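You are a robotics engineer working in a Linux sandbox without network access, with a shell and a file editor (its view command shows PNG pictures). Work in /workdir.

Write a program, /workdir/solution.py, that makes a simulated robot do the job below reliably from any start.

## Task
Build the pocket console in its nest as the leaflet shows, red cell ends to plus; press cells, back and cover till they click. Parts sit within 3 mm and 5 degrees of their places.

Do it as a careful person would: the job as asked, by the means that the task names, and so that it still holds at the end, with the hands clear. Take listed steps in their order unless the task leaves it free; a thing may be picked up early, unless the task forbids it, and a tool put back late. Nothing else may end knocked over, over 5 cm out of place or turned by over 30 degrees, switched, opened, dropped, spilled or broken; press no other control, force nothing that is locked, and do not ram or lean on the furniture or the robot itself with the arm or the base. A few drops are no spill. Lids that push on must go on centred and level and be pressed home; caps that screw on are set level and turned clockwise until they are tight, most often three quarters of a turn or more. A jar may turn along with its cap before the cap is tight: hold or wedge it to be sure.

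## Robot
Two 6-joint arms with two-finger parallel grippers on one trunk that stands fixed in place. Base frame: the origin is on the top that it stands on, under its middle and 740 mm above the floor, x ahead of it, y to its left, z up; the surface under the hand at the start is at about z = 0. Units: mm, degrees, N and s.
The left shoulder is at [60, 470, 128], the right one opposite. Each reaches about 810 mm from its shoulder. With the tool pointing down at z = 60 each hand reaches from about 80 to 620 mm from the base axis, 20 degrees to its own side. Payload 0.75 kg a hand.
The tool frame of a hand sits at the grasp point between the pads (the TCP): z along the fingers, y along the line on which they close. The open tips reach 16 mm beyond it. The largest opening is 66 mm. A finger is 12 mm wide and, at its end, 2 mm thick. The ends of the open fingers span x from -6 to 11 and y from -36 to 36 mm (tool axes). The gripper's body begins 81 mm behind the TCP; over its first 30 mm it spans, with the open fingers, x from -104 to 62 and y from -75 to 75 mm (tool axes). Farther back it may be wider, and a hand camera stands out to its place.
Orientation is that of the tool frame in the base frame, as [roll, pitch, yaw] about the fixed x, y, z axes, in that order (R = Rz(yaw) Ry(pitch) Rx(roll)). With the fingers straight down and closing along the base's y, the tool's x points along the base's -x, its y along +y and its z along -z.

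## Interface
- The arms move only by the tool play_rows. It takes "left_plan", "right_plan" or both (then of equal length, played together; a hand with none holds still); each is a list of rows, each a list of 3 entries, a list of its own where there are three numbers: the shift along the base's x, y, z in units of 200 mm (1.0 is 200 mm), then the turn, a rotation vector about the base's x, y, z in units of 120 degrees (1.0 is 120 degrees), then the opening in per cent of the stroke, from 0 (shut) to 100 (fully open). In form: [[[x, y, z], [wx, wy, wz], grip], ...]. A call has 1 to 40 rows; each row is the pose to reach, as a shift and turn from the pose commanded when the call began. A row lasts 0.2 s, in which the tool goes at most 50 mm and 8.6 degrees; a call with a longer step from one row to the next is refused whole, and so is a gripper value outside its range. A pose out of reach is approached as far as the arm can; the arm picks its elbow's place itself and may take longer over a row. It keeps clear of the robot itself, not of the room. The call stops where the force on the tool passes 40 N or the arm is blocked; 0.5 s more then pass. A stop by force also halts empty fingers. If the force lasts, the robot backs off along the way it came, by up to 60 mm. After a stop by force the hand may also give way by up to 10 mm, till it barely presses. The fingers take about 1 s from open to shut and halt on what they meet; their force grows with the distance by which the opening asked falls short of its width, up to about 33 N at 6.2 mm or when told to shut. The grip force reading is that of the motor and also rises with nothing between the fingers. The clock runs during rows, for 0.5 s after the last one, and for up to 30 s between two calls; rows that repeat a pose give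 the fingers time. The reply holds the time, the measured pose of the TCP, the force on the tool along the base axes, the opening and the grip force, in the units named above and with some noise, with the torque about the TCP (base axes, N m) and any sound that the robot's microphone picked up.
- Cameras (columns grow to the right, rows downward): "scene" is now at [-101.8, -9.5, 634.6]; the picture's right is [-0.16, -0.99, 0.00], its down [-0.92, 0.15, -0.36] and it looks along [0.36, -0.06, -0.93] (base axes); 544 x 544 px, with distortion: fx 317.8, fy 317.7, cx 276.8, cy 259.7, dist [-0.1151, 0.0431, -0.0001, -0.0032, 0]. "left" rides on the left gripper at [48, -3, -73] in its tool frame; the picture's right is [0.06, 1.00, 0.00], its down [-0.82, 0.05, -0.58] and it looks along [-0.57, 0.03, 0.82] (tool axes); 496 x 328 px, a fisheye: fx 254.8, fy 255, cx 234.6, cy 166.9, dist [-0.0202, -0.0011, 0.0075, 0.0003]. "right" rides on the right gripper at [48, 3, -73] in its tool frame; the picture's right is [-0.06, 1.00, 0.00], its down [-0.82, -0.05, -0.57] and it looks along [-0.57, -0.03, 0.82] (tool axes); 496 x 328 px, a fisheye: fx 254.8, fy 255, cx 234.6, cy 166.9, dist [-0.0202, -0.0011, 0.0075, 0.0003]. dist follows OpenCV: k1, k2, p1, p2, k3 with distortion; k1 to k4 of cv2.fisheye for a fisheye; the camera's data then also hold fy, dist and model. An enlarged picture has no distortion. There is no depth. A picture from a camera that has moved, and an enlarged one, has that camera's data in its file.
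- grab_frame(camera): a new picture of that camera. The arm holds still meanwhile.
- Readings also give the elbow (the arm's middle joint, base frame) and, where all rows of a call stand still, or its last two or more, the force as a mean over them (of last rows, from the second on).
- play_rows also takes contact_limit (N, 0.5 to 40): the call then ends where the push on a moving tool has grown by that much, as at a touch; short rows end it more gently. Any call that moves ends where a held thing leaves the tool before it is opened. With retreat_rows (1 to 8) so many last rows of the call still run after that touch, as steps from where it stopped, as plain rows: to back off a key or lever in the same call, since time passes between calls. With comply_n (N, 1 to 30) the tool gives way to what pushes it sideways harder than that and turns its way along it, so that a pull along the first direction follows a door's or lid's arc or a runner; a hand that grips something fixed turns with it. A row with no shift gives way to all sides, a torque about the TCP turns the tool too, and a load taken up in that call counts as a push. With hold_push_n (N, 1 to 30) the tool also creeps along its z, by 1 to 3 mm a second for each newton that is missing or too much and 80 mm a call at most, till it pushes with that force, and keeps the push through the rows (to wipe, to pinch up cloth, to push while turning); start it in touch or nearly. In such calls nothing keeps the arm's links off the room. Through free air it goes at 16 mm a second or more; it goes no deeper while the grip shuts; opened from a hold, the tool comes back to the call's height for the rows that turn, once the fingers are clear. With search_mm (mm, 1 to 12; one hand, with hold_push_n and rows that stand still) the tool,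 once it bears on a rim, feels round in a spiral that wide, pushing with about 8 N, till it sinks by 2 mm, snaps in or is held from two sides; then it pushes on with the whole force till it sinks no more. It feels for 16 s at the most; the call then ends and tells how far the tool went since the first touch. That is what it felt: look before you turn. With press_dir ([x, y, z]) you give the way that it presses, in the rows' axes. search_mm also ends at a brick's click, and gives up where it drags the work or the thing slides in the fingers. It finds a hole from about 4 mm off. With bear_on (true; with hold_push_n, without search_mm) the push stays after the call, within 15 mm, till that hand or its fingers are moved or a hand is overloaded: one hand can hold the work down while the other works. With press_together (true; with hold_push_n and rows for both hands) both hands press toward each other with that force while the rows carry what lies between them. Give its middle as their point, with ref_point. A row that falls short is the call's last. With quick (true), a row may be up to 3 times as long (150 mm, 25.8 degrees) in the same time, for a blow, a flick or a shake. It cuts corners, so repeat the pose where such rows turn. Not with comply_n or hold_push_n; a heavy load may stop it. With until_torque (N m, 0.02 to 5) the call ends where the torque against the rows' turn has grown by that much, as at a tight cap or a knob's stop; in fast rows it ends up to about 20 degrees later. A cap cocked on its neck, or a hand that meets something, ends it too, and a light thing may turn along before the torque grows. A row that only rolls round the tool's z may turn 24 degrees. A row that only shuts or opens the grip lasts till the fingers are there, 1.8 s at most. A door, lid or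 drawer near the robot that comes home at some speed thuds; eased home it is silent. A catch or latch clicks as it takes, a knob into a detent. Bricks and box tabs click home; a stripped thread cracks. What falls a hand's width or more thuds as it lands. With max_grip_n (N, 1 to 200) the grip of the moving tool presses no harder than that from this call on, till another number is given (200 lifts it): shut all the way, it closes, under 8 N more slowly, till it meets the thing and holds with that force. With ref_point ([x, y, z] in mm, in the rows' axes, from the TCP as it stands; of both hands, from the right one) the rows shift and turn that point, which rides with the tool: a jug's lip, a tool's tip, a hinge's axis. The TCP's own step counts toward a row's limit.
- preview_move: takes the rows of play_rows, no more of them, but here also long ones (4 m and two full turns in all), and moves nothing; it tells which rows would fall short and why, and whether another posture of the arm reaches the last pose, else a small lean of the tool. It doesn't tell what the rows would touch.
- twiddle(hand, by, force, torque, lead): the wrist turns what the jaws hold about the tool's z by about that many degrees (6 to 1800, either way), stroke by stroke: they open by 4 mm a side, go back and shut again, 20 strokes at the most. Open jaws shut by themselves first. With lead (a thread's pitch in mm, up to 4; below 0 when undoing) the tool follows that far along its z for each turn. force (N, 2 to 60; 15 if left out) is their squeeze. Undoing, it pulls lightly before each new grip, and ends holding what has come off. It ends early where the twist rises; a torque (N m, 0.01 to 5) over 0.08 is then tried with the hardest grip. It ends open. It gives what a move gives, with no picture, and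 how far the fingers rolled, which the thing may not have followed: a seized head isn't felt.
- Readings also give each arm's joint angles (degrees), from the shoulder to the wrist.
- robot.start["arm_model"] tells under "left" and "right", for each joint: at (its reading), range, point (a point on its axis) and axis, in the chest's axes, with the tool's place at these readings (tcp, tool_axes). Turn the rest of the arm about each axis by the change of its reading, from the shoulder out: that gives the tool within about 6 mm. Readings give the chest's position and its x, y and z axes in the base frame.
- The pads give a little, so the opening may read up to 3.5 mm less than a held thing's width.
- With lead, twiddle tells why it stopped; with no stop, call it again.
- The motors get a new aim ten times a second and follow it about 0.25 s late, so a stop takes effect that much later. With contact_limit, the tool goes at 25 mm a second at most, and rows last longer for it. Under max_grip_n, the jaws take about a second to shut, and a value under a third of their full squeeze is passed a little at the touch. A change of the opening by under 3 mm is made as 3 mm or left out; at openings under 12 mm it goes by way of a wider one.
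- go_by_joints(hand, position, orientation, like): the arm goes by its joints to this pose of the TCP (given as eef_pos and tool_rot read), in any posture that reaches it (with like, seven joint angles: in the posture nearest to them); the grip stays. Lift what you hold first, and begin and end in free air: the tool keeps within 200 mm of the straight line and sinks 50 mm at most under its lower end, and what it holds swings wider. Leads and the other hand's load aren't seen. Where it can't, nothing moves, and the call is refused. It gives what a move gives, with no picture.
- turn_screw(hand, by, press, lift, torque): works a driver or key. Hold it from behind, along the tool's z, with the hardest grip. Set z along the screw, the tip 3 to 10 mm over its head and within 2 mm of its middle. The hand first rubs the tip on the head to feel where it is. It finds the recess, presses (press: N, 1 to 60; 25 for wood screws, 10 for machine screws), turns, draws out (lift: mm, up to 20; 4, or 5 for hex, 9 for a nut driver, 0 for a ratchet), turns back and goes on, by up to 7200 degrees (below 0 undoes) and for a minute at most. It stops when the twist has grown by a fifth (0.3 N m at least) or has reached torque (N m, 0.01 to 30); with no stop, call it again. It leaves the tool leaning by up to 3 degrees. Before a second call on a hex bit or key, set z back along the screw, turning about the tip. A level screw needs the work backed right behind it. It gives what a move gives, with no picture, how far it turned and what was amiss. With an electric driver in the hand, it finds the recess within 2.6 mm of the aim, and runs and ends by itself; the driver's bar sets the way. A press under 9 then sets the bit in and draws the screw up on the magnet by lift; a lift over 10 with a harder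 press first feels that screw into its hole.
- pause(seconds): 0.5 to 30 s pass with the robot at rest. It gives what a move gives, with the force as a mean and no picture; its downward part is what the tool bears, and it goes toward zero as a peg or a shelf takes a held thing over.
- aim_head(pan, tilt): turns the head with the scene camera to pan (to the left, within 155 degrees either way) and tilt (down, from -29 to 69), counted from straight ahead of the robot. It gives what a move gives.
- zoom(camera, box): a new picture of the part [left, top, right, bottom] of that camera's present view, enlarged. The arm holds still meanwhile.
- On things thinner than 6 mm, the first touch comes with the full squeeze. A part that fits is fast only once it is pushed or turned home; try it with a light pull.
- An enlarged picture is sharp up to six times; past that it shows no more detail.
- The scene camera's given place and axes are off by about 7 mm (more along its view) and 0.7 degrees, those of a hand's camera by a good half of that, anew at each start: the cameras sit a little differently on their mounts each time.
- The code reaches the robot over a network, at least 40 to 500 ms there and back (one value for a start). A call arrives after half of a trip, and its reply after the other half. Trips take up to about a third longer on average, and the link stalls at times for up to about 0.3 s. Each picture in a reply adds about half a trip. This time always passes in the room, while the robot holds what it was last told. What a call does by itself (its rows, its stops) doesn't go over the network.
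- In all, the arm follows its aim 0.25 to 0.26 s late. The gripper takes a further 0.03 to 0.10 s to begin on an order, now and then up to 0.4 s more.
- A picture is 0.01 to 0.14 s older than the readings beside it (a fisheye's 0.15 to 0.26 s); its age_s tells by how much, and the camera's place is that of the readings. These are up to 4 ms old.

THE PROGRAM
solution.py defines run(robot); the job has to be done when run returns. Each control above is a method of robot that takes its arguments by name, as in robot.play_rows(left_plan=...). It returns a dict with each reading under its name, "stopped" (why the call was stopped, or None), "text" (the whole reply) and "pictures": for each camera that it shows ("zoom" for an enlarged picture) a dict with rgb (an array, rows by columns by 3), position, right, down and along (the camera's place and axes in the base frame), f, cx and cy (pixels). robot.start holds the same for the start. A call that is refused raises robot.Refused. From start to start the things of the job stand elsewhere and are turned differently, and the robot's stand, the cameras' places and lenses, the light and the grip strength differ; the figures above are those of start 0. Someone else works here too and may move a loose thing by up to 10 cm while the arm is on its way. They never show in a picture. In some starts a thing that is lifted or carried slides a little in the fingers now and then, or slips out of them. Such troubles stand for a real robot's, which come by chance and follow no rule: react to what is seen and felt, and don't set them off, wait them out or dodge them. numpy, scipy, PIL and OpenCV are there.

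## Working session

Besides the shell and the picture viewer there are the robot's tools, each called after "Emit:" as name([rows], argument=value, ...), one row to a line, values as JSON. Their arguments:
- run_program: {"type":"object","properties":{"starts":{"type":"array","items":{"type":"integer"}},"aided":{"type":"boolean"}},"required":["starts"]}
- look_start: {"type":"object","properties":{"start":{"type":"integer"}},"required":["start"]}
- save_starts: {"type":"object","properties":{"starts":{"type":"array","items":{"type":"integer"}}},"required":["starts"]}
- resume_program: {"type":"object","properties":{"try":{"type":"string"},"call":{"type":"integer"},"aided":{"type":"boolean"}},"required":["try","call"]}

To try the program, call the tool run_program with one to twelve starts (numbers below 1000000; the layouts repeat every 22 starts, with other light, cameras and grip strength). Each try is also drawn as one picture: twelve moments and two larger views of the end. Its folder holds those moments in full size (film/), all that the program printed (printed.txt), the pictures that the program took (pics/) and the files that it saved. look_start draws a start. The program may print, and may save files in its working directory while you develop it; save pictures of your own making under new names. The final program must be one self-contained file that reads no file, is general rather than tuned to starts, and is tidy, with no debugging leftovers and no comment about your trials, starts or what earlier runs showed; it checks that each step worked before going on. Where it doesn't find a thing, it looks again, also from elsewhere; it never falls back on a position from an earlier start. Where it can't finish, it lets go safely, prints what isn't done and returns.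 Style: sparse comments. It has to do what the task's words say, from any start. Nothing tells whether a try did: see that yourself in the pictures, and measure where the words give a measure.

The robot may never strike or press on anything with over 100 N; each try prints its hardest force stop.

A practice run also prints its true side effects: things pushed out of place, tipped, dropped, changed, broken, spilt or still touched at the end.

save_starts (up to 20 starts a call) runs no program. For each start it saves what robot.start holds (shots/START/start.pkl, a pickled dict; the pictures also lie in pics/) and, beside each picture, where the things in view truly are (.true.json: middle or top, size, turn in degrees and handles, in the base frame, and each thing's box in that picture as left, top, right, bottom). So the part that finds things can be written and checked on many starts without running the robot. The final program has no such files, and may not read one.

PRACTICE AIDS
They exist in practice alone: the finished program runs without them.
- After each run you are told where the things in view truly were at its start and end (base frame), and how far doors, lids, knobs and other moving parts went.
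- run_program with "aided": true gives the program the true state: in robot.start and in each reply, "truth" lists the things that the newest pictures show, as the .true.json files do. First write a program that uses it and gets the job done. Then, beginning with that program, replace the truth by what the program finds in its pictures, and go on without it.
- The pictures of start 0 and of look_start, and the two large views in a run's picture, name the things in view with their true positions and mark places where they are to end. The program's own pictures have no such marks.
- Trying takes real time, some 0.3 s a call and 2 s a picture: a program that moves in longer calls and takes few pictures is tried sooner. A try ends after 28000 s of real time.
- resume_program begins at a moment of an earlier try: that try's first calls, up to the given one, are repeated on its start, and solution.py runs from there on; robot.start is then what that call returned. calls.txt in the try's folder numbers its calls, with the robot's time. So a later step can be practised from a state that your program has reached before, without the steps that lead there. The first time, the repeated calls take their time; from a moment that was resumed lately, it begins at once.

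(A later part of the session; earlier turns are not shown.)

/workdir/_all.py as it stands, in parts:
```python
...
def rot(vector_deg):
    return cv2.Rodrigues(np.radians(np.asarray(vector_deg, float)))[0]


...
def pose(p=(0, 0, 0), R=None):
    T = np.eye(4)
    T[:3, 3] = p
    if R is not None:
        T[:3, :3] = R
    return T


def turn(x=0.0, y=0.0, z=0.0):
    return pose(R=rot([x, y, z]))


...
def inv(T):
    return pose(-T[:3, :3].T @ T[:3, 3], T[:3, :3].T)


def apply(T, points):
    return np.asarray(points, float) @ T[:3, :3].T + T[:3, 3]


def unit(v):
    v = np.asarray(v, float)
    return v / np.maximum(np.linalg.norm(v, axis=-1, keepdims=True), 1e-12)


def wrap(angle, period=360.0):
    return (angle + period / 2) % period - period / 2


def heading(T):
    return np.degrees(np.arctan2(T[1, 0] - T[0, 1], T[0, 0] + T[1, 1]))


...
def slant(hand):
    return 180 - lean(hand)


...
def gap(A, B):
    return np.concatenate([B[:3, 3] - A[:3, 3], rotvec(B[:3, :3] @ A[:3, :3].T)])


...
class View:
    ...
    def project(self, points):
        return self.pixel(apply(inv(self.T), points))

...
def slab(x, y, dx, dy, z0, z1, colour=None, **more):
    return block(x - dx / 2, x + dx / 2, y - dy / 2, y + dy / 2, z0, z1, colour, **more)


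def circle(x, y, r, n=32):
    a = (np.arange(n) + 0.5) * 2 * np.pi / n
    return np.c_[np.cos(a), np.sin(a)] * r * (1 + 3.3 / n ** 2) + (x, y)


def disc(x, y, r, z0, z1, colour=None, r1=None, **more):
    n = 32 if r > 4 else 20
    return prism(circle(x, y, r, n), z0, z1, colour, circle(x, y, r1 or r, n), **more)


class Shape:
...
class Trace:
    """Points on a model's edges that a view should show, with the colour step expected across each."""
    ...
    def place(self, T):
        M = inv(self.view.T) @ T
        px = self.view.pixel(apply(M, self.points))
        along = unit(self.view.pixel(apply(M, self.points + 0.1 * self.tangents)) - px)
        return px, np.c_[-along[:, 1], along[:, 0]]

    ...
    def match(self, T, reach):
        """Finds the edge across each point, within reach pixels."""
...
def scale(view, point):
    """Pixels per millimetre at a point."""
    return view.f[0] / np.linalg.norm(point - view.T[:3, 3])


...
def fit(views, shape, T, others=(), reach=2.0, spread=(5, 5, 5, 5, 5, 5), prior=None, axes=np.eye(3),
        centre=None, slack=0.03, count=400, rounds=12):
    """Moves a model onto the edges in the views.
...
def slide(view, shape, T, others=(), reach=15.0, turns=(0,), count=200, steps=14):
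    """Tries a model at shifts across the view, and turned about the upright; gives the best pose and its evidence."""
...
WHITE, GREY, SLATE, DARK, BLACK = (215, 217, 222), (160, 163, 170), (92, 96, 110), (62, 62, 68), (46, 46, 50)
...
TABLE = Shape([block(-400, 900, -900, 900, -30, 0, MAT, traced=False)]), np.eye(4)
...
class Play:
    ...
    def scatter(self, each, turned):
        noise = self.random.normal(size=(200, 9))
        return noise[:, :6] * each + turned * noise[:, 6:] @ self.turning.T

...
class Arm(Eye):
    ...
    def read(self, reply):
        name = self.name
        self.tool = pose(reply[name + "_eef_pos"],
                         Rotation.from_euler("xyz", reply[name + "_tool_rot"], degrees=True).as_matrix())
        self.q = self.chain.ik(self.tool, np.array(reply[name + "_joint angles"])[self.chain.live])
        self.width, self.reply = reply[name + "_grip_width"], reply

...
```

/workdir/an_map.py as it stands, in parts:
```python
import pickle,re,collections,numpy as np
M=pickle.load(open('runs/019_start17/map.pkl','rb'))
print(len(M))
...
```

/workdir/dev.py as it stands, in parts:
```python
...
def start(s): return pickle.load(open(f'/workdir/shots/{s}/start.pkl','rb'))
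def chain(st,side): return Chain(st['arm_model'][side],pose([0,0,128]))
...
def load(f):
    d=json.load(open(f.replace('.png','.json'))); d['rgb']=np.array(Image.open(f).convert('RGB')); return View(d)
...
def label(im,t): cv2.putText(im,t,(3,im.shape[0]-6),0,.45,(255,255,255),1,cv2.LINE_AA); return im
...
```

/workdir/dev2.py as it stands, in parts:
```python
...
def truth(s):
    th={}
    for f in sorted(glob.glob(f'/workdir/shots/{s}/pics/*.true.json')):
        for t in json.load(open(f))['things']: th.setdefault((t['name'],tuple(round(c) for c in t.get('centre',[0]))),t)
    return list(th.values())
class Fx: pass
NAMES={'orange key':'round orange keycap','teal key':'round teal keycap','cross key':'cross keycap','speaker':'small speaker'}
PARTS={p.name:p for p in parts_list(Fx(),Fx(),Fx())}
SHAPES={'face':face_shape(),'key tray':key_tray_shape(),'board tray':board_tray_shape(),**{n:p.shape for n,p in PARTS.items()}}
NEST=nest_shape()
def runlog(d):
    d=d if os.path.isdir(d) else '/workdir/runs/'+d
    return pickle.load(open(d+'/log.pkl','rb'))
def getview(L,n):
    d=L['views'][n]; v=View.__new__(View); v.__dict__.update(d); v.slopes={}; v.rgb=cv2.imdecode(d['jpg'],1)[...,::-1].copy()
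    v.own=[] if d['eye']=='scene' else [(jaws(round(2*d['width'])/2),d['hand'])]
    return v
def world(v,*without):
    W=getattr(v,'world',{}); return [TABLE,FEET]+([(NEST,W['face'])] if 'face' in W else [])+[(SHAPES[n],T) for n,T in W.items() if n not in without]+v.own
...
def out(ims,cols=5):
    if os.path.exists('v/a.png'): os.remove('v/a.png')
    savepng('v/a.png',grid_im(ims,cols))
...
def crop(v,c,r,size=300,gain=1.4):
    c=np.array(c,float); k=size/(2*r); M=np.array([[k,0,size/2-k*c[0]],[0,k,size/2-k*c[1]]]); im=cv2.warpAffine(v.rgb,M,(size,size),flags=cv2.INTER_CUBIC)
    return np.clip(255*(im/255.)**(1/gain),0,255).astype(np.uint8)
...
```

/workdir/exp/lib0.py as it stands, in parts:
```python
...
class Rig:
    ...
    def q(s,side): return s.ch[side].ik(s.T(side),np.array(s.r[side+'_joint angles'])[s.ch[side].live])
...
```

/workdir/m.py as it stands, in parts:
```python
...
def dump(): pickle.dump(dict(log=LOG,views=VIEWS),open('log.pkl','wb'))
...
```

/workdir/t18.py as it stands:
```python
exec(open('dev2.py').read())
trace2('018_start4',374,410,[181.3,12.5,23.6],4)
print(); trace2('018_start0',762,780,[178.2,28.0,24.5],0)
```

View /workdir/v/a.png

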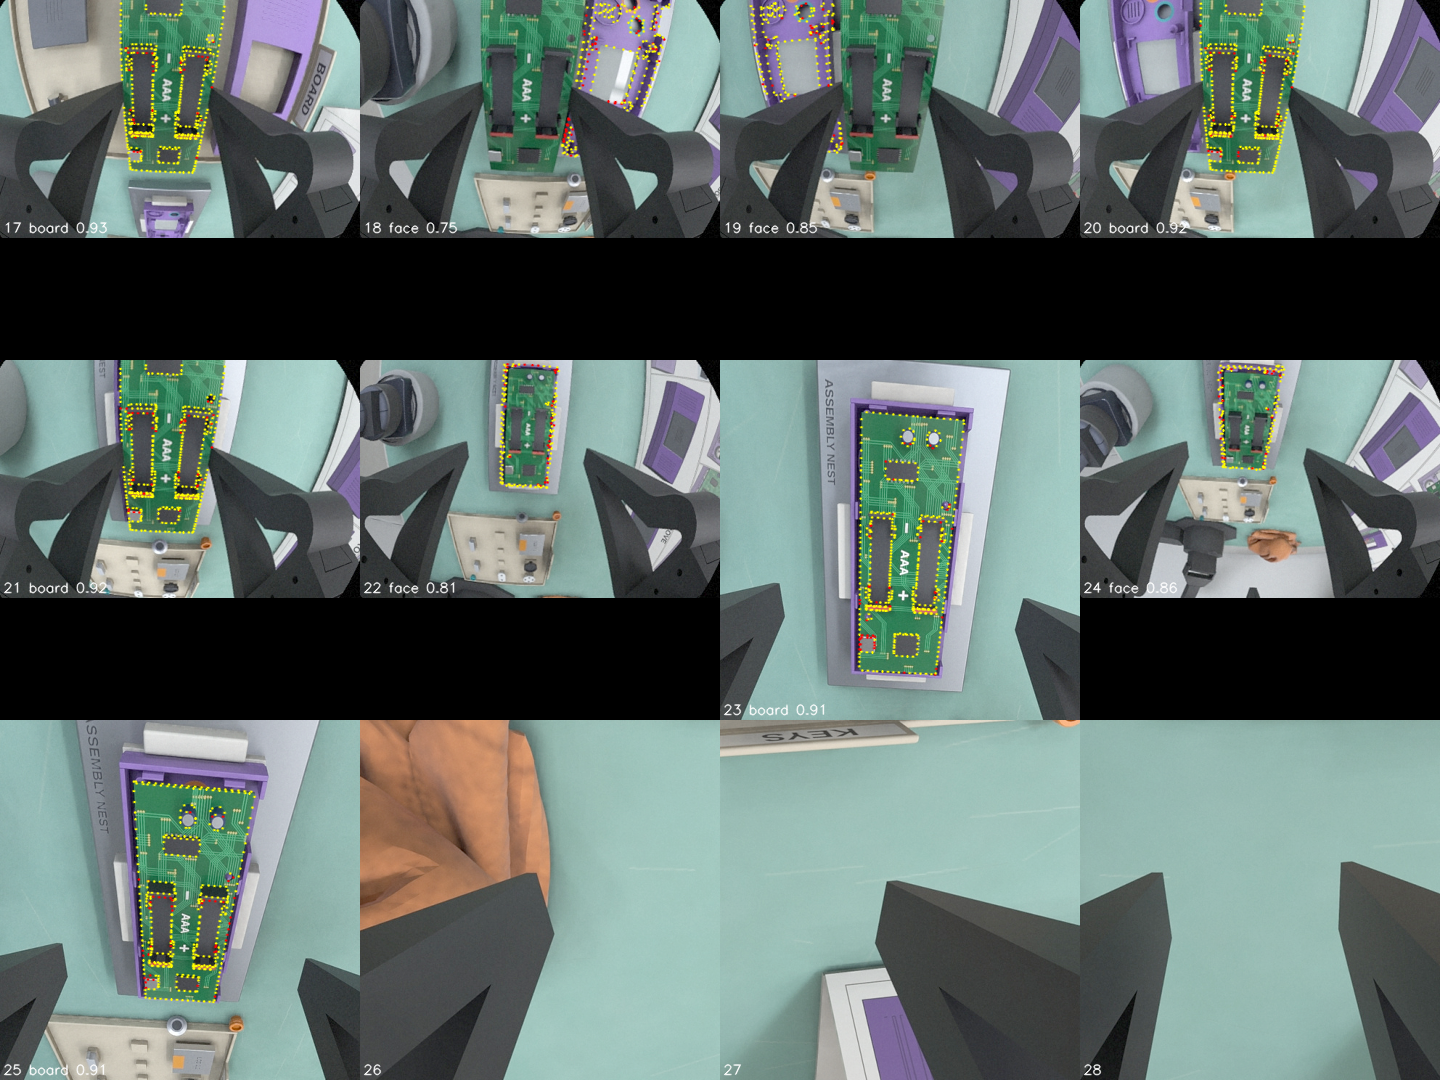

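```bash
cd /workdir && cat > t.py <<'E'
from dev2 import *
L=runlog('019_start5')
for ns in ([23,25],[34,36],[23,25,34,36]):
    vs=[getview(L,n) for n in ns]; W=vs[-1].world
    B=[l for l in L['log'] if l['kind']=='fit' and l['name']=='board' and l['views']==[23,25]][-1]['T']
    res=[]
    for v in vs:
        oth=[TABLE,(NEST,W['face']),(SHAPES['board'],B)]+v.own
        F=fit([v],SHAPES['face'],v.world['face'],oth,1.5,(2,2,2,.5,.5,.5))
        v.T=W['face']@inv(F.T)@v.T; res.append(round(F.score,2))
    G=fit(vs,SHAPES['board'],B,[TABLE,(NEST,W['face']),(SHAPES['face'],W['face'])],1.5)
    print(ns,res,G.score,gap(np.eye(4),inv(W['face'])@G.T))
v=getview(L,23); v2=getview(L,25)
ims=[]
for w in (v,v2,getview(L,34),getview(L,36)):
    for p in ((19.5,30,34),(-19.1,-32,34)):
        P=apply(w.world['face'],p); ims.append(crop(w,w.project(P),12*scale(w,P),300,1.5))
out(ims,4)
E
python t.py; grep -i "board" runs/019_start5/printed.txt | head -5
```

```text
[23, 25] [np.float64(0.83), np.float64(0.88)] 0.8937707957983024 [ 0.62 -0.62 33.07 -0.1   0.25  0.02]
[34, 36] [np.float64(0.94), np.float64(0.78)] 0.8048840199150478 [ 0.72 -0.66 32.83 -0.07 -0.93 -0.04]
[23, 25, 34, 36] [np.float64(0.83), np.float64(0.88), np.float64(0.94), np.float64(0.78)] 0.8553242709219725 [ 0.66 -0.63 32.96 -0.07 -0.21 -0.01]
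gave up board the board was not gripped
```

View /workdir/v/a.png

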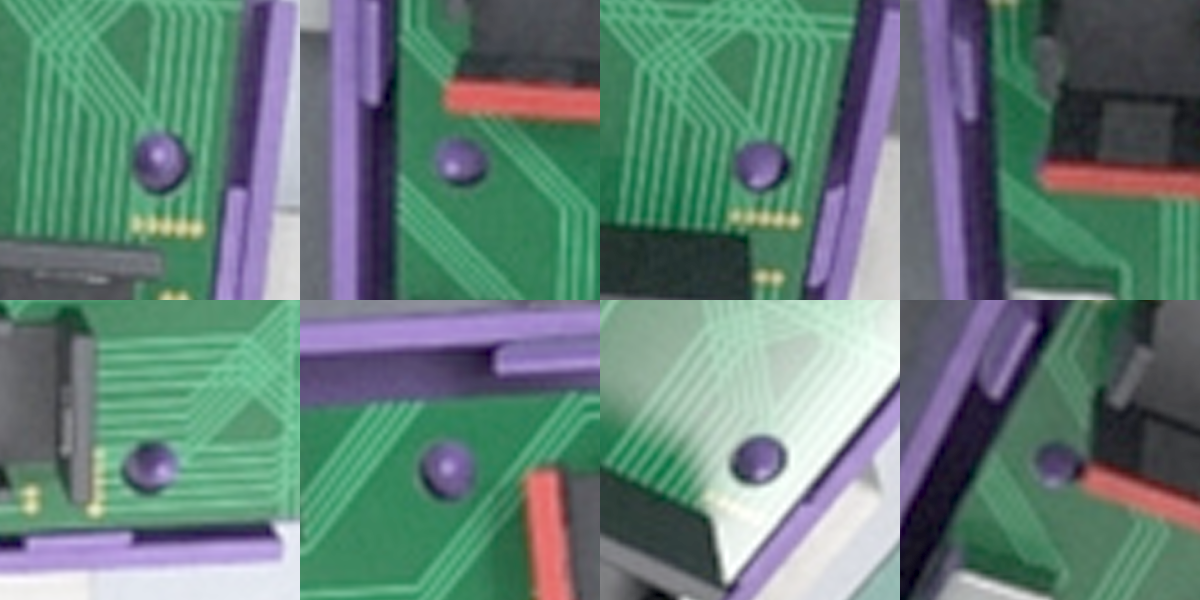

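```bash
cd /workdir && cat > t.py <<'E'
from dev2 import *
M=pickle.load(open('runs/019_start17/map.pkl','rb')); ch=chain(start(17),'right'); base=ch.point[1]
ok=np.array(['every row' in m['text'] or 'another posture' in m['text'] for m in M]); bad=np.array(['no clear posture' in m['text'] and 'body' in m['text'] for m in M])
print(ok.sum(),bad.sum(),ch.point,ch.at,ch.range)
rows=[]
for m in M:
    T=m['T']; q=m['q']; 
    # joint points
    P=np.eye(4); pts=[]
    for point,axis,angle in zip(ch.point,ch.axis,q-ch.at):
        pts.append(apply(P,point)); R=rot(axis*angle); P=P@pose(point-R@point,R)
    rows.append((T,pts))
def rad(p): return np.linalg.norm((p-base)[...,:2],axis=-1)
import matplotlib; matplotlib.use('Agg'); import matplotlib.pyplot as plt
fig,ax=plt.subplots(2,4,figsize=(16,8)); ax=ax.ravel()
feat={'tip':[0,0,0],'cam':[44,0,-100],'back':[-100,0,-110],'body':[0,0,-130]}
for a,(k,p) in zip(ax,feat.items()):
    X=np.array([apply(T,p) for T,_ in rows]); a.scatter(rad(X)[ok],X[ok,2],c='g',s=8); a.scatter(rad(X)[bad],X[bad,2],c='r',s=8); a.set_title(k)
X=np.array([p[4] for _,p in rows]); a=ax[4]; a.scatter(rad(X)[ok],X[ok,2],c='g',s=8); a.scatter(rad(X)[bad],X[bad,2],c='r',s=8); a.set_title('wrist')
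Q=np.array([m['q'] for m in M])
for a,(i,j) in zip(ax[5:],((1,2),(2,4),(4,5))): a.scatter(Q[ok,i],Q[ok,j],c='g',s=8); a.scatter(Q[bad,i],Q[bad,j],c='r',s=8); a.set_title(f'q{i} q{j}')
plt.tight_layout(); plt.savefig('v/a.png',dpi=80)
E
python t.py
```

```text
335 335 [[  60.  -470.    80. ]
 [  60.  -470.   128. ]
 [  62.7 -468.   433.9]
 [ 216.2 -355.5  495.3]
 [ 293.  -299.2  525.9]
 [ 292.3 -299.8  421.2]] [ 36.25 -10.6   82.72  -0.05 108.37  36.15] [[-175.  175.]
 [-104.   70.]
 [   2.  178.]
 [-175.  175.]
 [-105.  126.]
 [-175.  175.]]Traceback (most recent call last):
  File "/workdir/t.py", line 14, in <module>
    import matplotlib; matplotlib.use('Agg'); import matplotlib.pyplot as plt
    ^^^^^^^^^^^^^^^^^
ModuleNotFoundError: No module named 'matplotlib'
```

View /workdir/v/a.png

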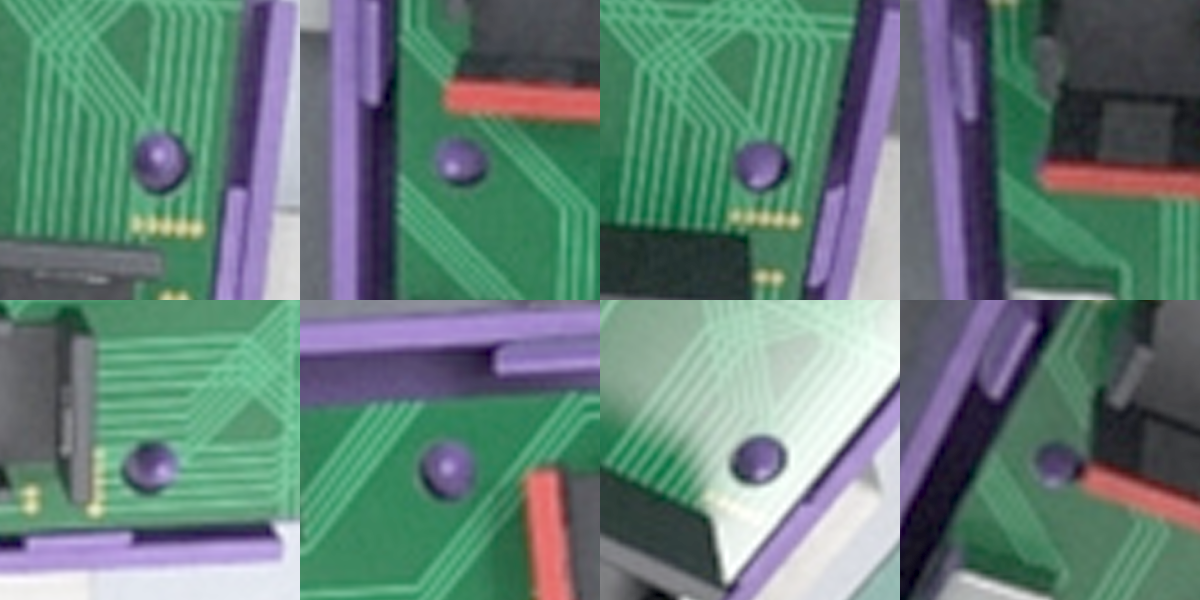

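```bash
cd /workdir && cat >> dev2.py <<'E'
def scat(x,y,c,title='',size=350):
    im=np.full((size,size,3),255,np.uint8); x=np.asarray(x,float); y=np.asarray(y,float)
    X=25+(x-x.min())/np.ptp(x)*(size-35); Y=size-25-(y-y.min())/np.ptp(y)*(size-45)
    for a,b,k in zip(X,Y,c): cv2.circle(im,(int(a),int(b)),2,tuple(int(v) for v in k),-1)
    cv2.putText(im,f'{title} x {x.min():.0f}..{x.max():.0f} y {y.min():.0f}..{y.max():.0f}',(3,12),0,.42,(0,0,0)); return im
E
cat > t.py <<'E'
from dev2 import *
M=pickle.load(open('runs/019_start17/map.pkl','rb')); ch=chain(start(17),'right'); base=ch.point[1]
ok=np.array(['every row' in m['text'] or 'another posture' in m['text'] for m in M]); bad=np.array(['no clear posture' in m['text'] and 'body' in m['text'] for m in M])
M=[m for m,a,b in zip(M,ok,bad) if a or b]; ok=ok[ok|bad]; C=[(0,160,0) if o else (220,0,0) for o in ok]
rows=[]
for m in M:
    T=m['T']; q=m['q']; P=np.eye(4); pts=[]
    for point,axis,angle in zip(ch.point,ch.axis,q-ch.at):
        pts.append(apply(P,point)); R=rot(axis*angle); P=P@pose(point-R@point,R)
    rows.append((T,pts))
def rad(p): return np.linalg.norm((p-base)[...,:2],axis=-1)
ims=[]
for k,p in {'tip':[0,0,0],'cam':[44,0,-100],'back':[-100,0,-110],'body':[0,0,-130]}.items():
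    X=np.array([apply(T,p) for T,_ in rows]); ims.append(scat(rad(X),X[:,2],C,k))
X=np.array([p[4] for _,p in rows]); ims.append(scat(rad(X),X[:,2],C,'wrist'))
Q=np.array([m['q'] for m in M])
for i,j in ((1,2),(2,4),(4,5)): ims.append(scat(Q[:,i],Q[:,j],C,f'q{i} q{j}'))
out(ims,4)
E
python t.py
```

```text
(no output)
```

View /workdir/v/a.png

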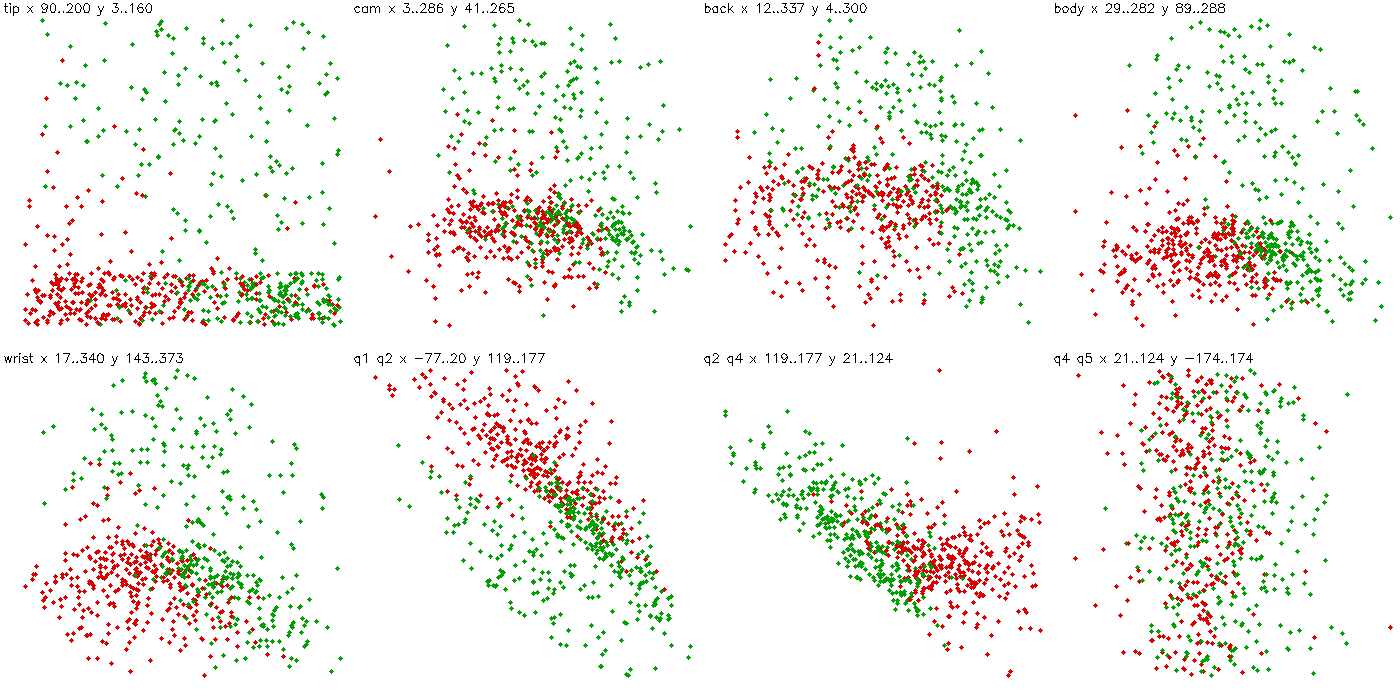

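```bash
cd /workdir && cat > t.py <<'E'
from dev2 import *
from scipy.optimize import minimize
M=pickle.load(open('runs/019_start17/map.pkl','rb')); ch=chain(start(17),'right'); base=np.array([60,-470,0.])
ok=np.array(['every row' in m['text'] or 'another posture' in m['text'] for m in M]); bad=np.array(['no clear posture' in m['text'] and 'body' in m['text'] for m in M])
M=[m for m,a,b in zip(M,ok,bad) if a or b]; ok=ok[ok|bad]; y=np.where(ok,1,-1)
TT=np.array([m['T'] for m in M])
def margin(x,TT,soft=2.0):
    top=x[0]; S=x[1:].reshape(-1,4); S=np.vstack([S,S*[1,-1,1,1]])
    P=np.einsum('nij,kj->nki',TT[:,:3,:3],S[:,:3])+TT[:,None,:3,3]-base
    P[...,2]=np.maximum(P[...,2]-top,0); d=np.linalg.norm(P,axis=2)-S[:,3]
    return -soft*np.log(np.exp(-d/soft).sum(1))
best=None; rng=np.random.default_rng(0)
for trial in range(14):
    x0=np.r_[60,0,0,-20,100, 44,0,-100,110, -80,0,-110,110, 0,50,-110,110, 0,0,-180,110]+rng.normal(size=21)*15
    f=lambda x: np.logaddexp(0,-y*margin(x,TT)/2.5).sum()+1e-4*np.sum((x-x0)**2)
    r=minimize(f,x0,method='L-BFGS-B')
    if best is None or r.fun<best.fun: best=r
    print(round(r.fun,1),(np.sign(margin(r.x,TT))!=y).sum(),end=' | ')
x=best.x; print(); print(x[0],x[1:].reshape(-1,4)); m=margin(x,TT); print(np.sort(m[np.sign(m)!=y]))
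pickle.dump(x,open('selfcol.pkl','wb'))
for mm,o in zip(M,ok):
    T=mm['T']; r=np.linalg.norm((T[:3,3]-base)[:2])
    if o and r<140 and T[2,3]<30:
        u=unit(np.r_[(T[:3,3]-base)[:2],0]); print('r %.0f z %.0f slant %.0f'%(r,T[2,3],slant(T)),'z.u %.2f x.u %.2f y.u %.2f'%(T[:3,2]@u,T[:3,0]@u,T[:3,1]@u),'m %.0f'%margin(x,T[None])[0])
E
OMP_NUM_THREADS=1 python t.py
```

```text
62.8 26 | 63.1 26 | 63.0 26 | 62.8 26 | 62.7 26 | 77.6 32 | 78.3 31 | 63.6 26 | 62.9 26 | 65.0 30 | 72.2 30 | 79.6 35 | 61.8 25 | 58.3 23 | 
30.16420258778665 [[  -6.29  -32.84  -30.95  131.7 ]
 [  23.98   58.8   -41.63  110.83]
 [ -90.25   -6.98 -148.38  120.66]
 [ -12.69   32.51 -107.67  168.24]
 [ -17.56  -21.51 -170.4   121.32]]
[-7.99 -6.67 -5.72 -4.09 -4.07 -3.31 -2.94 -2.61 -2.34 -0.56 -0.42 -0.18  0.19  1.04  1.25  1.86  2.09  2.46  2.99  3.62  6.13 10.3  15.94]
r 122 z 6 slant 12 z.u -0.14 x.u -0.98 y.u 0.16 m -3
r 133 z 20 slant 20 z.u -0.34 x.u -0.92 y.u 0.21 m 15
r 138 z 13 slant 27 z.u -0.31 x.u 0.86 y.u 0.41 m 3
r 133 z 12 slant 39 z.u -0.59 x.u -0.57 y.u -0.57 m 9
r 123 z 12 slant 44 z.u -0.52 x.u -0.76 y.u -0.38 m 7
r 113 z 16 slant 38 z.u -0.50 x.u 0.84 y.u -0.20 m -8
r 131 z 5 slant 40 z.u -0.64 x.u -0.73 y.u -0.25 m 20
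r 137 z 10 slant 47 z.u -0.73 x.u -0.54 y.u -0.41 m 21
r 134 z 28 slant 46 z.u -0.70 x.u -0.71 y.u 0.09 m 30
r 122 z 21 slant 49 z.u -0.75 x.u 0.64 y.u 0.20 m 7
r 135 z 6 slant 22 z.u -0.22 x.u -0.92 y.u 0.31 m 9
r 135 z 6 slant 20 z.u -0.23 x.u -0.86 y.u 0.46 m 0
r 116 z 3 slant 26 z.u -0.22 x.u -0.97 y.u -0.12 m -0
r 139 z 24 slant 27 z.u -0.39 x.u -0.64 y.u -0.66 m 6
r 132 z 22 slant 7 z.u -0.12 x.u -0.99 y.u 0.03 m 14
r 125 z 26 slant 35 z.u -0.23 x.u -0.97 y.u 0.01 m 11
r 126 z 10 slant 48 z.u -0.32 x.u -0.95 y.u -0.03 m 11
```

```bash
cd /workdir && cat > t.py <<'E'
from dev2 import *
for s in range(20):
    th=truth(s); tray=[t for t in th if t['name']=='key tray']; row=[]
    for t in th:
        for k,n in NAMES.items():
            if t['name']==n:
                c=np.array(t['centre']); r=np.linalg.norm(c[:2]-[60,-470]); row.append(f"{k[:4]} ({c[0]:.0f},{c[1]:.0f},{c[2]:.0f}) t{t.get('tilt')}"+(f' R{r:.0f}' if r<175 else ''))
    print(s,' | '.join(sorted(row)))
E
python t.py
```

```text
0 cros (139,-371,8) t15 R127 | oran (59,-238,10) t6 | spea (95,-337,8) t0 R138 | teal (86,-182,10) t0
1 cros (91,-335,10) t0 R139 | oran (136,-161,6) t0 | spea (62,-183,11) t22 | teal (43,-210,6) t74
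2 cros (139,-193,13) t22 | oran (59,-189,10) t6 | spea (44,-255,9) t52 | teal (103,-349,10) t0 R128
3 cros (199,-276,16) t0 | oran (84,-186,10) t90 | spea (110,-347,8) t0 R133 | teal (190,-160,6) t71
4 cros (98,-162,10) t39 | oran (239,-180,6) t0 | spea (58,-172,14) t0 | teal (195,-297,10) t71
5 cros (191,-281,16) t0 | oran (223,-163,6) t0 | spea (170,-167,9) t60 | teal (70,-345,10) t0 R125
6 cros (194,-279,16) t0 | oran (121,-217,10) t0 | spea (61,-190,11) t24 | teal (69,-335,10) t0 R135
7 cros (57,-213,14) t42 | oran (239,-187,6) t0 | spea (111,-178,12) t32 | teal (65,-290,10) t0
8 cros (121,-273,10) t3 | oran (87,-180,10) t0 | spea (125,-177,12) t32 | teal (61,-305,10) t0 R165
9 cros (194,-279,16) t0 | oran (52,-204,16) t0 | spea (132,-366,9) t49 R126 | teal (123,-224,10) t0
10 cros (141,-163,11) t56 | oran (74,-335,10) t0 R136 | spea (187,-275,14) t0 | teal (72,-197,10) t0
11 cros (92,-317,11) t49 R156 | oran (77,-130,10) t0 | spea (43,-121,9) t43 | teal (58,-207,10) t6
12 cros (128,-251,14) t37 | oran (206,-181,10) t71 | spea (62,-339,11) t22 R131 | teal (69,-164,6) t16
13 cros (111,-179,14) t41 | oran (126,-248,16) t0 | spea (52,-194,8) t0 | teal (181,-297,10) t90
14 cros (77,-186,10) t0 | oran (61,-337,10) t0 R133 | spea (141,-282,14) t0 | teal (44,-250,6) t84
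15 cros (194,-279,16) t0 | oran (161,-278,10) t0 | spea (31,-193,4) t180 | teal (133,-179,10) t6
16 cros (194,-279,16) t0 | oran (154,-277,10) t71 | spea (178,-164,9) t52 | teal (69,-349,10) t71 R121
17 cros (69,-187,10) t0 | oran (188,-159,6) t71 | spea (65,-349,11) t24 R121 | teal (112,-186,10) t71
18 cros (194,-279,16) t0 | oran (174,-162,6) t0 | spea (95,-192,8) t0 | teal (58,-161,6) t0
19 cros (43,-225,11) t44 | oran (86,-197,10) t0 | spea (87,-346,8) t0 R127 | teal (158,-223,10) t90
```

```bash
cd /workdir && cat > t.py <<'E'
from dev2 import *
from scipy.optimize import minimize
M=pickle.load(open('runs/019_start17/map.pkl','rb')); ch=chain(start(17),'right'); base=np.array([60,-470,0.])
ok=np.array(['every row' in m['text'] or 'another posture' in m['text'] for m in M]); bad=np.array(['no clear posture' in m['text'] and 'body' in m['text'] for m in M])
M=[m for m,a,b in zip(M,ok,bad) if a or b]; ok=ok[ok|bad]; y=np.where(ok,1,-1)
TT=np.array([m['T'] for m in M]); TI=np.array([inv(T) for T in TT])
# obstacle: points on axis with radius; hand: boxes
def boxd(P,b):
    lo=np.array([b[0],-b[2],b[3]]); hi=np.array([b[1],b[2],b[4]]); q=np.maximum(lo-P,P-hi)
    return np.linalg.norm(np.maximum(q,0),axis=-1)+np.minimum(q.max(-1),0)
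def model(kind):
    def margin(x):
        if kind=='capsule':
            pts=base+np.array([[0,0,z] for z in np.linspace(x[0],x[1],4)]); R=x[2]; k=3
        if kind=='box':
            pts=base+np.array([[x[3]+a*x[4],x[5]+b*x[6],z] for z in np.linspace(x[0],x[1],3) for a in (-1,0,1) for b in (0,1)]); R=x[2]; k=7
        if kind=='cyl':
            pts=base+np.array([[x[3]*np.cos(a),x[3]*np.sin(a),z] for z in np.linspace(x[0],x[1],3) for a in np.radians(np.arange(-30,180,15))]); R=x[2]; k=4
        P=np.einsum('nij,kj->nki',TI[:,:3,:3],pts)+TI[:,None,:3,3]
        d=np.concatenate([boxd(P,b) for b in x[k:].reshape(-1,5)],1)-R
        return d.min(1)
    return margin
rng=np.random.default_rng(0)
H=[-104,62,75,-127,-96, -20,20,40,-90,0]
for kind,x0 in (('capsule',[0,40,100]),('cyl',[0,70,20,70]),('box',[0,70,20,0,60,0,60])):
    mg=model(kind); best=None
    for trial in range(4):
        x1=np.r_[x0,H]+rng.normal(size=len(x0)+10)*8*(trial>0)
        f=lambda x: np.logaddexp(0,-y*mg(x)/1.5).sum()+3e-4*np.sum((x-np.r_[x0,H])**2)
        r=minimize(f,x1,method='L-BFGS-B',options=dict(eps=.05,maxiter=60))
        if best is None or r.fun<best.fun: best=r
    m=mg(best.x); print(kind,round(best.fun,1),(np.sign(m)!=y).sum(),best.x.round(0),np.sort(m[np.sign(m)!=y]).round(0))
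E
OMP_NUM_THREADS=1 python t.py
```

```text
capsule 83.2 23 [  -1.   34.  134.  -38.   13.   56. -120.  -93.  -11.    1.   38.  -84.  -44.] [-8. -8. -7. -6. -5. -5. -5. -4. -3. -2. -1. -1.  0.  0.  0.  2.  3.  3.  6.  6.  6.  7. 12.]
cyl 72.4 26 [  63.   64.   73.   51.  -43.   16.   60. -121.  -97.  -16.    9.   43. -103.  -40.] [-7. -6. -6. -5. -4. -3. -3. -1. -1. -1. -1. -1. -0.  0.  0.  0.  1.  1.  1.  2.  2.  3.  4.  4.  9. 14.]
box 73.1 22 [  -9.   53.   93.    1.   23.   -6.   27.  -45.   19.   65. -133.  -95.  -23.   12.   44.  -91.  -38.] [-9. -7. -6. -5. -2. -2. -1. -1. -1. -0.  0.  0.  0.  1.  1.  2.  2.  3.  5.  8. 11. 11.]
```

```bash
cd /workdir && cat > t.py <<'E'
from dev2 import *
ims=[]
def sub(v,T,r=15):
    w=copy.copy(v); c=v.project(apply(T,[0,0,4])); k=scale(v,T[:3,3]); z=460/(2*r*k)
    M=np.array([[z,0,230-z*c[0]],[0,z,230-z*c[1]]]); im=cv2.warpAffine(v.rgb,M,(460,300),flags=cv2.INTER_CUBIC); im=np.clip(255*(im/255.)**(1/1.9),0,255).astype(np.uint8)
    t=Trace(v,SHAPES['cross key'],T,world(v,'cross key'),600); px=t.place(T)[0]; off=t.match(T,3)
    im2=im.copy()
    for p,o,s in zip(px,off,t.strength): cv2.circle(im2,tuple(np.round(M@np.r_[p,1]).astype(int)),1,(255,255,0) if abs(o)<max(1.2,.18*k) and s>.5 else (255,0,0),-1)
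    return [im,im2]
L=runlog('019_start8'); F=[l for l in L['log'] if l['kind']=='fit' and l['views']==[19,21,23]][0]
a=sub(getview(L,21),F['T'])+sub(getview(L,23),F['T'])
L=runlog('019_start13'); F=max([l for l in L['log'] if l['kind']=='fit' and l['views']==[30,32,34]],key=lambda l:l['score'])
b=sub(getview(L,32),F['T'])+sub(getview(L,34),F['T'])
L=runlog('018_start4'); F=max([l for l in L['log'] if l['kind']=='fit' and l['views']==[119,121,123]],key=lambda l:l['score'])
c=sub(getview(L,121),F['T'])+sub(getview(L,123),F['T'])
A=a+b+c
out(A[0:6:2]+A[1:6:2]+A[6::2]+A[7::2],3)
E
python t.py
```

```text
(no output)
```

View /workdir/v/a.png

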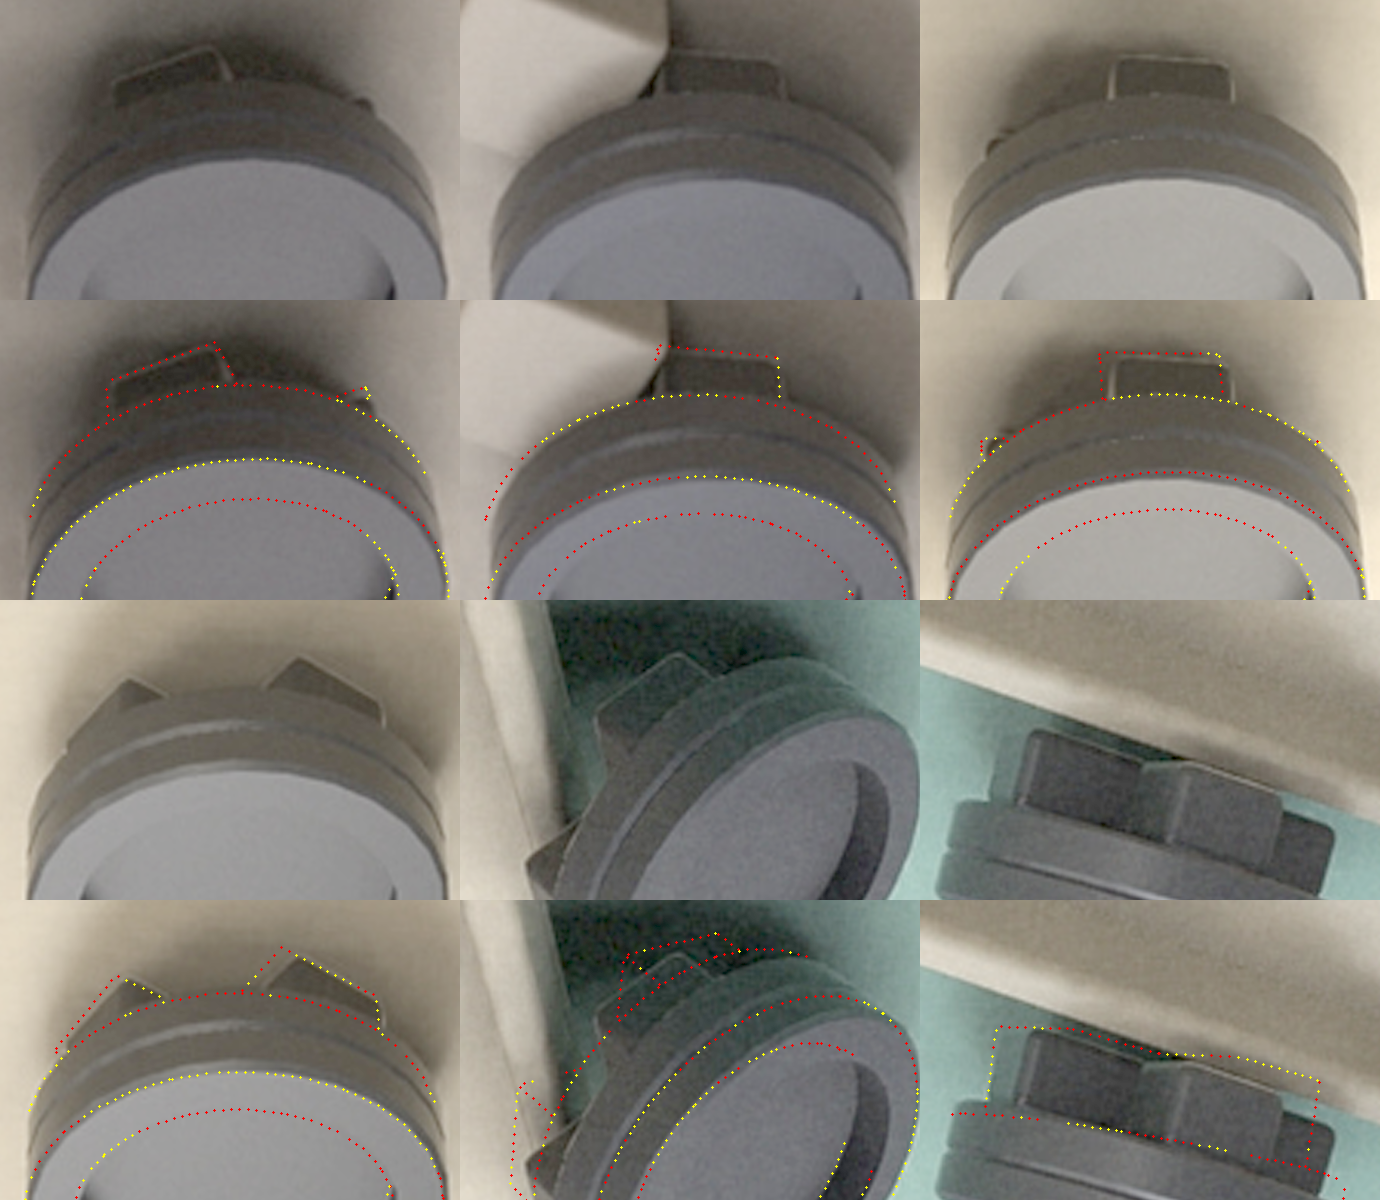

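```bash
cd /workdir && cat > tune_cross.py <<'E'
from dev2 import *
def cs(p):
    a,b,z0,r,z1,z2,h,zh=p
    return Shape([slab(0,0,2*a,2*b,z0,z1,DARK),slab(0,0,2*b,2*a,z0,z1,DARK),disc(0,0,r,z1,z2,DARK,holes=[disc(0,0,h,zh,z2)])])
p=np.array([10.1,3.25,0.35,12.47,5.5,10.9,9.56,8])
D=[]
for r,ns in (('019_start8',[21,23,27,47,66,68,72]),('019_start13',[19,21,32,34,43,45,37,38,49]),('018_start4',[119,121,123,143,145,165,167]),('018_start7',[93,95,97,105,107,118,120])):
    L=runlog(r)
    for n in ns:
        F=[l for l in L['log'] if l['kind']=='fit' and n in l['views'] and l['name']=='cross key']
        if not F: continue
        v=getview(L,n); T=max(F,key=lambda l:l['score'])['T']; W=world(v,'cross key'); S=cs(p)
        T=fit([v],S,slide(v,S,T,W,4)[0],W,1.0,(3,3,3,4,4,.1)).T
        fs=[fit([v],S,T@turn(z=s),W,0.8,(1,1,1,2,2,5),count=300) for s in range(0,90,7)]
        fs.sort(key=lambda f:-f.evidence); sp=[wrap(heading(inv(fs[0].T)@f.T),90) for f in fs]
        other=[f.evidence for f,s in zip(fs,sp) if abs(s)>5]
        print(r,n,'%.2f ev %.1f next %.1f'%(fs[0].score,fs[0].evidence,other[0]),'spin %.1f'%wrap(heading(fs[0].T),90))
        D.append((r,n,fs[0].T))
pickle.dump(D,open('cross_views.pkl','wb'))
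E
OMP_NUM_THREADS=1 python tune_cross.py
```

```text
019_start8 21 0.76 ev 41.0 next 39.2 spin 19.7
019_start8 23 0.70 ev 32.2 next 29.3 spin 19.6
019_start8 27 0.75 ev 35.7 next 32.1 spin 21.0
019_start8 47 0.69 ev 30.9 next 30.8 spin -26.4
019_start8 66 0.79 ev 45.5 next 41.7 spin 31.2
019_start8 68 0.71 ev 33.8 next 31.8 spin 32.2
019_start8 72 0.69 ev 30.2 next 21.7 spin 32.4
019_start13 19 0.91 ev 51.0 next 46.7 spin -44.4
019_start13 21 0.74 ev 33.9 next 27.3 spin -42.7
019_start13 32 0.80 ev 45.4 next 43.3 spin -9.4
019_start13 34 0.76 ev 42.4 next 31.8 spin -10.9
019_start13 43 0.77 ev 41.7 next 38.4 spin 0.8
019_start13 45 0.74 ev 38.3 next 35.6 spin 1.9
019_start13 37 0.64 ev 24.8 next 24.0 spin -14.5
019_start13 38 0.73 ev 36.5 next 22.4 spin -9.5
019_start13 49 0.64 ev 24.2 next 24.0 spin 1.5
018_start4 119 0.88 ev 47.1 next 44.5 spin 1.2
018_start4 121 0.59 ev 17.6 next 17.3 spin 37.5
018_start4 123 0.79 ev 28.6 next 26.5 spin 3.5
018_start4 143 0.80 ev 45.1 next 39.8 spin 27.5
018_start4 145 0.74 ev 37.7 next 34.4 spin 28.2
018_start4 165 0.77 ev 42.2 next 37.5 spin 14.5
018_start4 167 0.74 ev 38.6 next 33.6 spin 16.6
018_start7 93 0.93 ev 50.4 next 33.7 spin -43.7
018_start7 95 0.76 ev 27.9 next 25.7 spin -43.1
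018_start7 97 0.81 ev 46.6 next 43.9 spin -43.4
018_start7 105 0.79 ev 46.7 next 42.4 spin -32.9
018_start7 107 0.76 ev 41.3 next 33.6 spin -34.2
018_start7 118 0.41 ev -5.4 next -8.2 spin -6.1
018_start7 120 0.84 ev 50.9 next 50.2 spin -18.0
```

```bash
cd /workdir && cat > t.py <<'E'
from dev2 import *
exec(open('tune_cross.py').read().split('D=[]')[0].split('import *')[1])
D=pickle.load(open('cross_views.pkl','rb')); Ls={}; V=[]
for r,n,T in D:
    if (r,n) in (('018_start4',121),('018_start7',118),('019_start13',37),('019_start8',47)): continue
    L=Ls.setdefault(r,None) or runlog(r); Ls[r]=L; v=getview(L,n); V.append((v,T,world(v,'cross key')))
def total(p):
    S=cs(p); return np.mean([fit([v],S,T,W,0.6,(1,1,1,2,2,5),count=300,rounds=6).evidence for v,T,W in V])
best=total(p); print(best)
for it in range(2):
    for k in (0,1,2,4,5,6,7):
        for d in (0.12,-0.12):
            ok=False
            while True:
                q=p.copy(); q[k]+=d; e=total(q)
                if e>best+0.05: best,p,ok=e,q,True
                else: break
            if ok: break
    print(best,p)
E
time OMP_NUM_THREADS=1 python t.py
```

```text
39.56313923318084
46.08281942657262 [10.1   3.13  0.35 12.47  5.02 11.02  9.56  8.  ]
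46.08281942657262 [10.1   3.13  0.35 12.47  5.02 11.02  9.56  8.  ]
real	0m10.320s
user	0m9.901s
sys	0m0.146s
```

```bash
cd /workdir && cat > t.py <<'E'
from dev2 import *
L=runlog('019_start7'); ims=[]
for n in (15,21,41,17,19,77):
    v=getview(L,n); T=v.world['board tray']; P=apply(T,[128,0,15]); k=scale(v,P); c=v.project(P); r=55*k; size=470; z=size/(2*r)
    im=crop(v,c,r,size,1.5)
    for pts,col in (([[124.7,y,9.9] for y in np.linspace(-60,60,40)],(255,255,0)),([[127.5,y,z_] for y in (-40,40) for z_ in np.arange(0,31,2)],(255,0,0)),([[134,y,z_] for y in (-40,40) for z_ in np.arange(0,31,2)],(0,0,255))):
        for p in v.project(apply(T,pts)): cv2.circle(im,tuple(np.round((p-c)*z+size/2).astype(int)),1,col,-1)
    ims.append(label(im,str(n)))
out(ims,3)
E
python t.py
```

```text
(no output)
```

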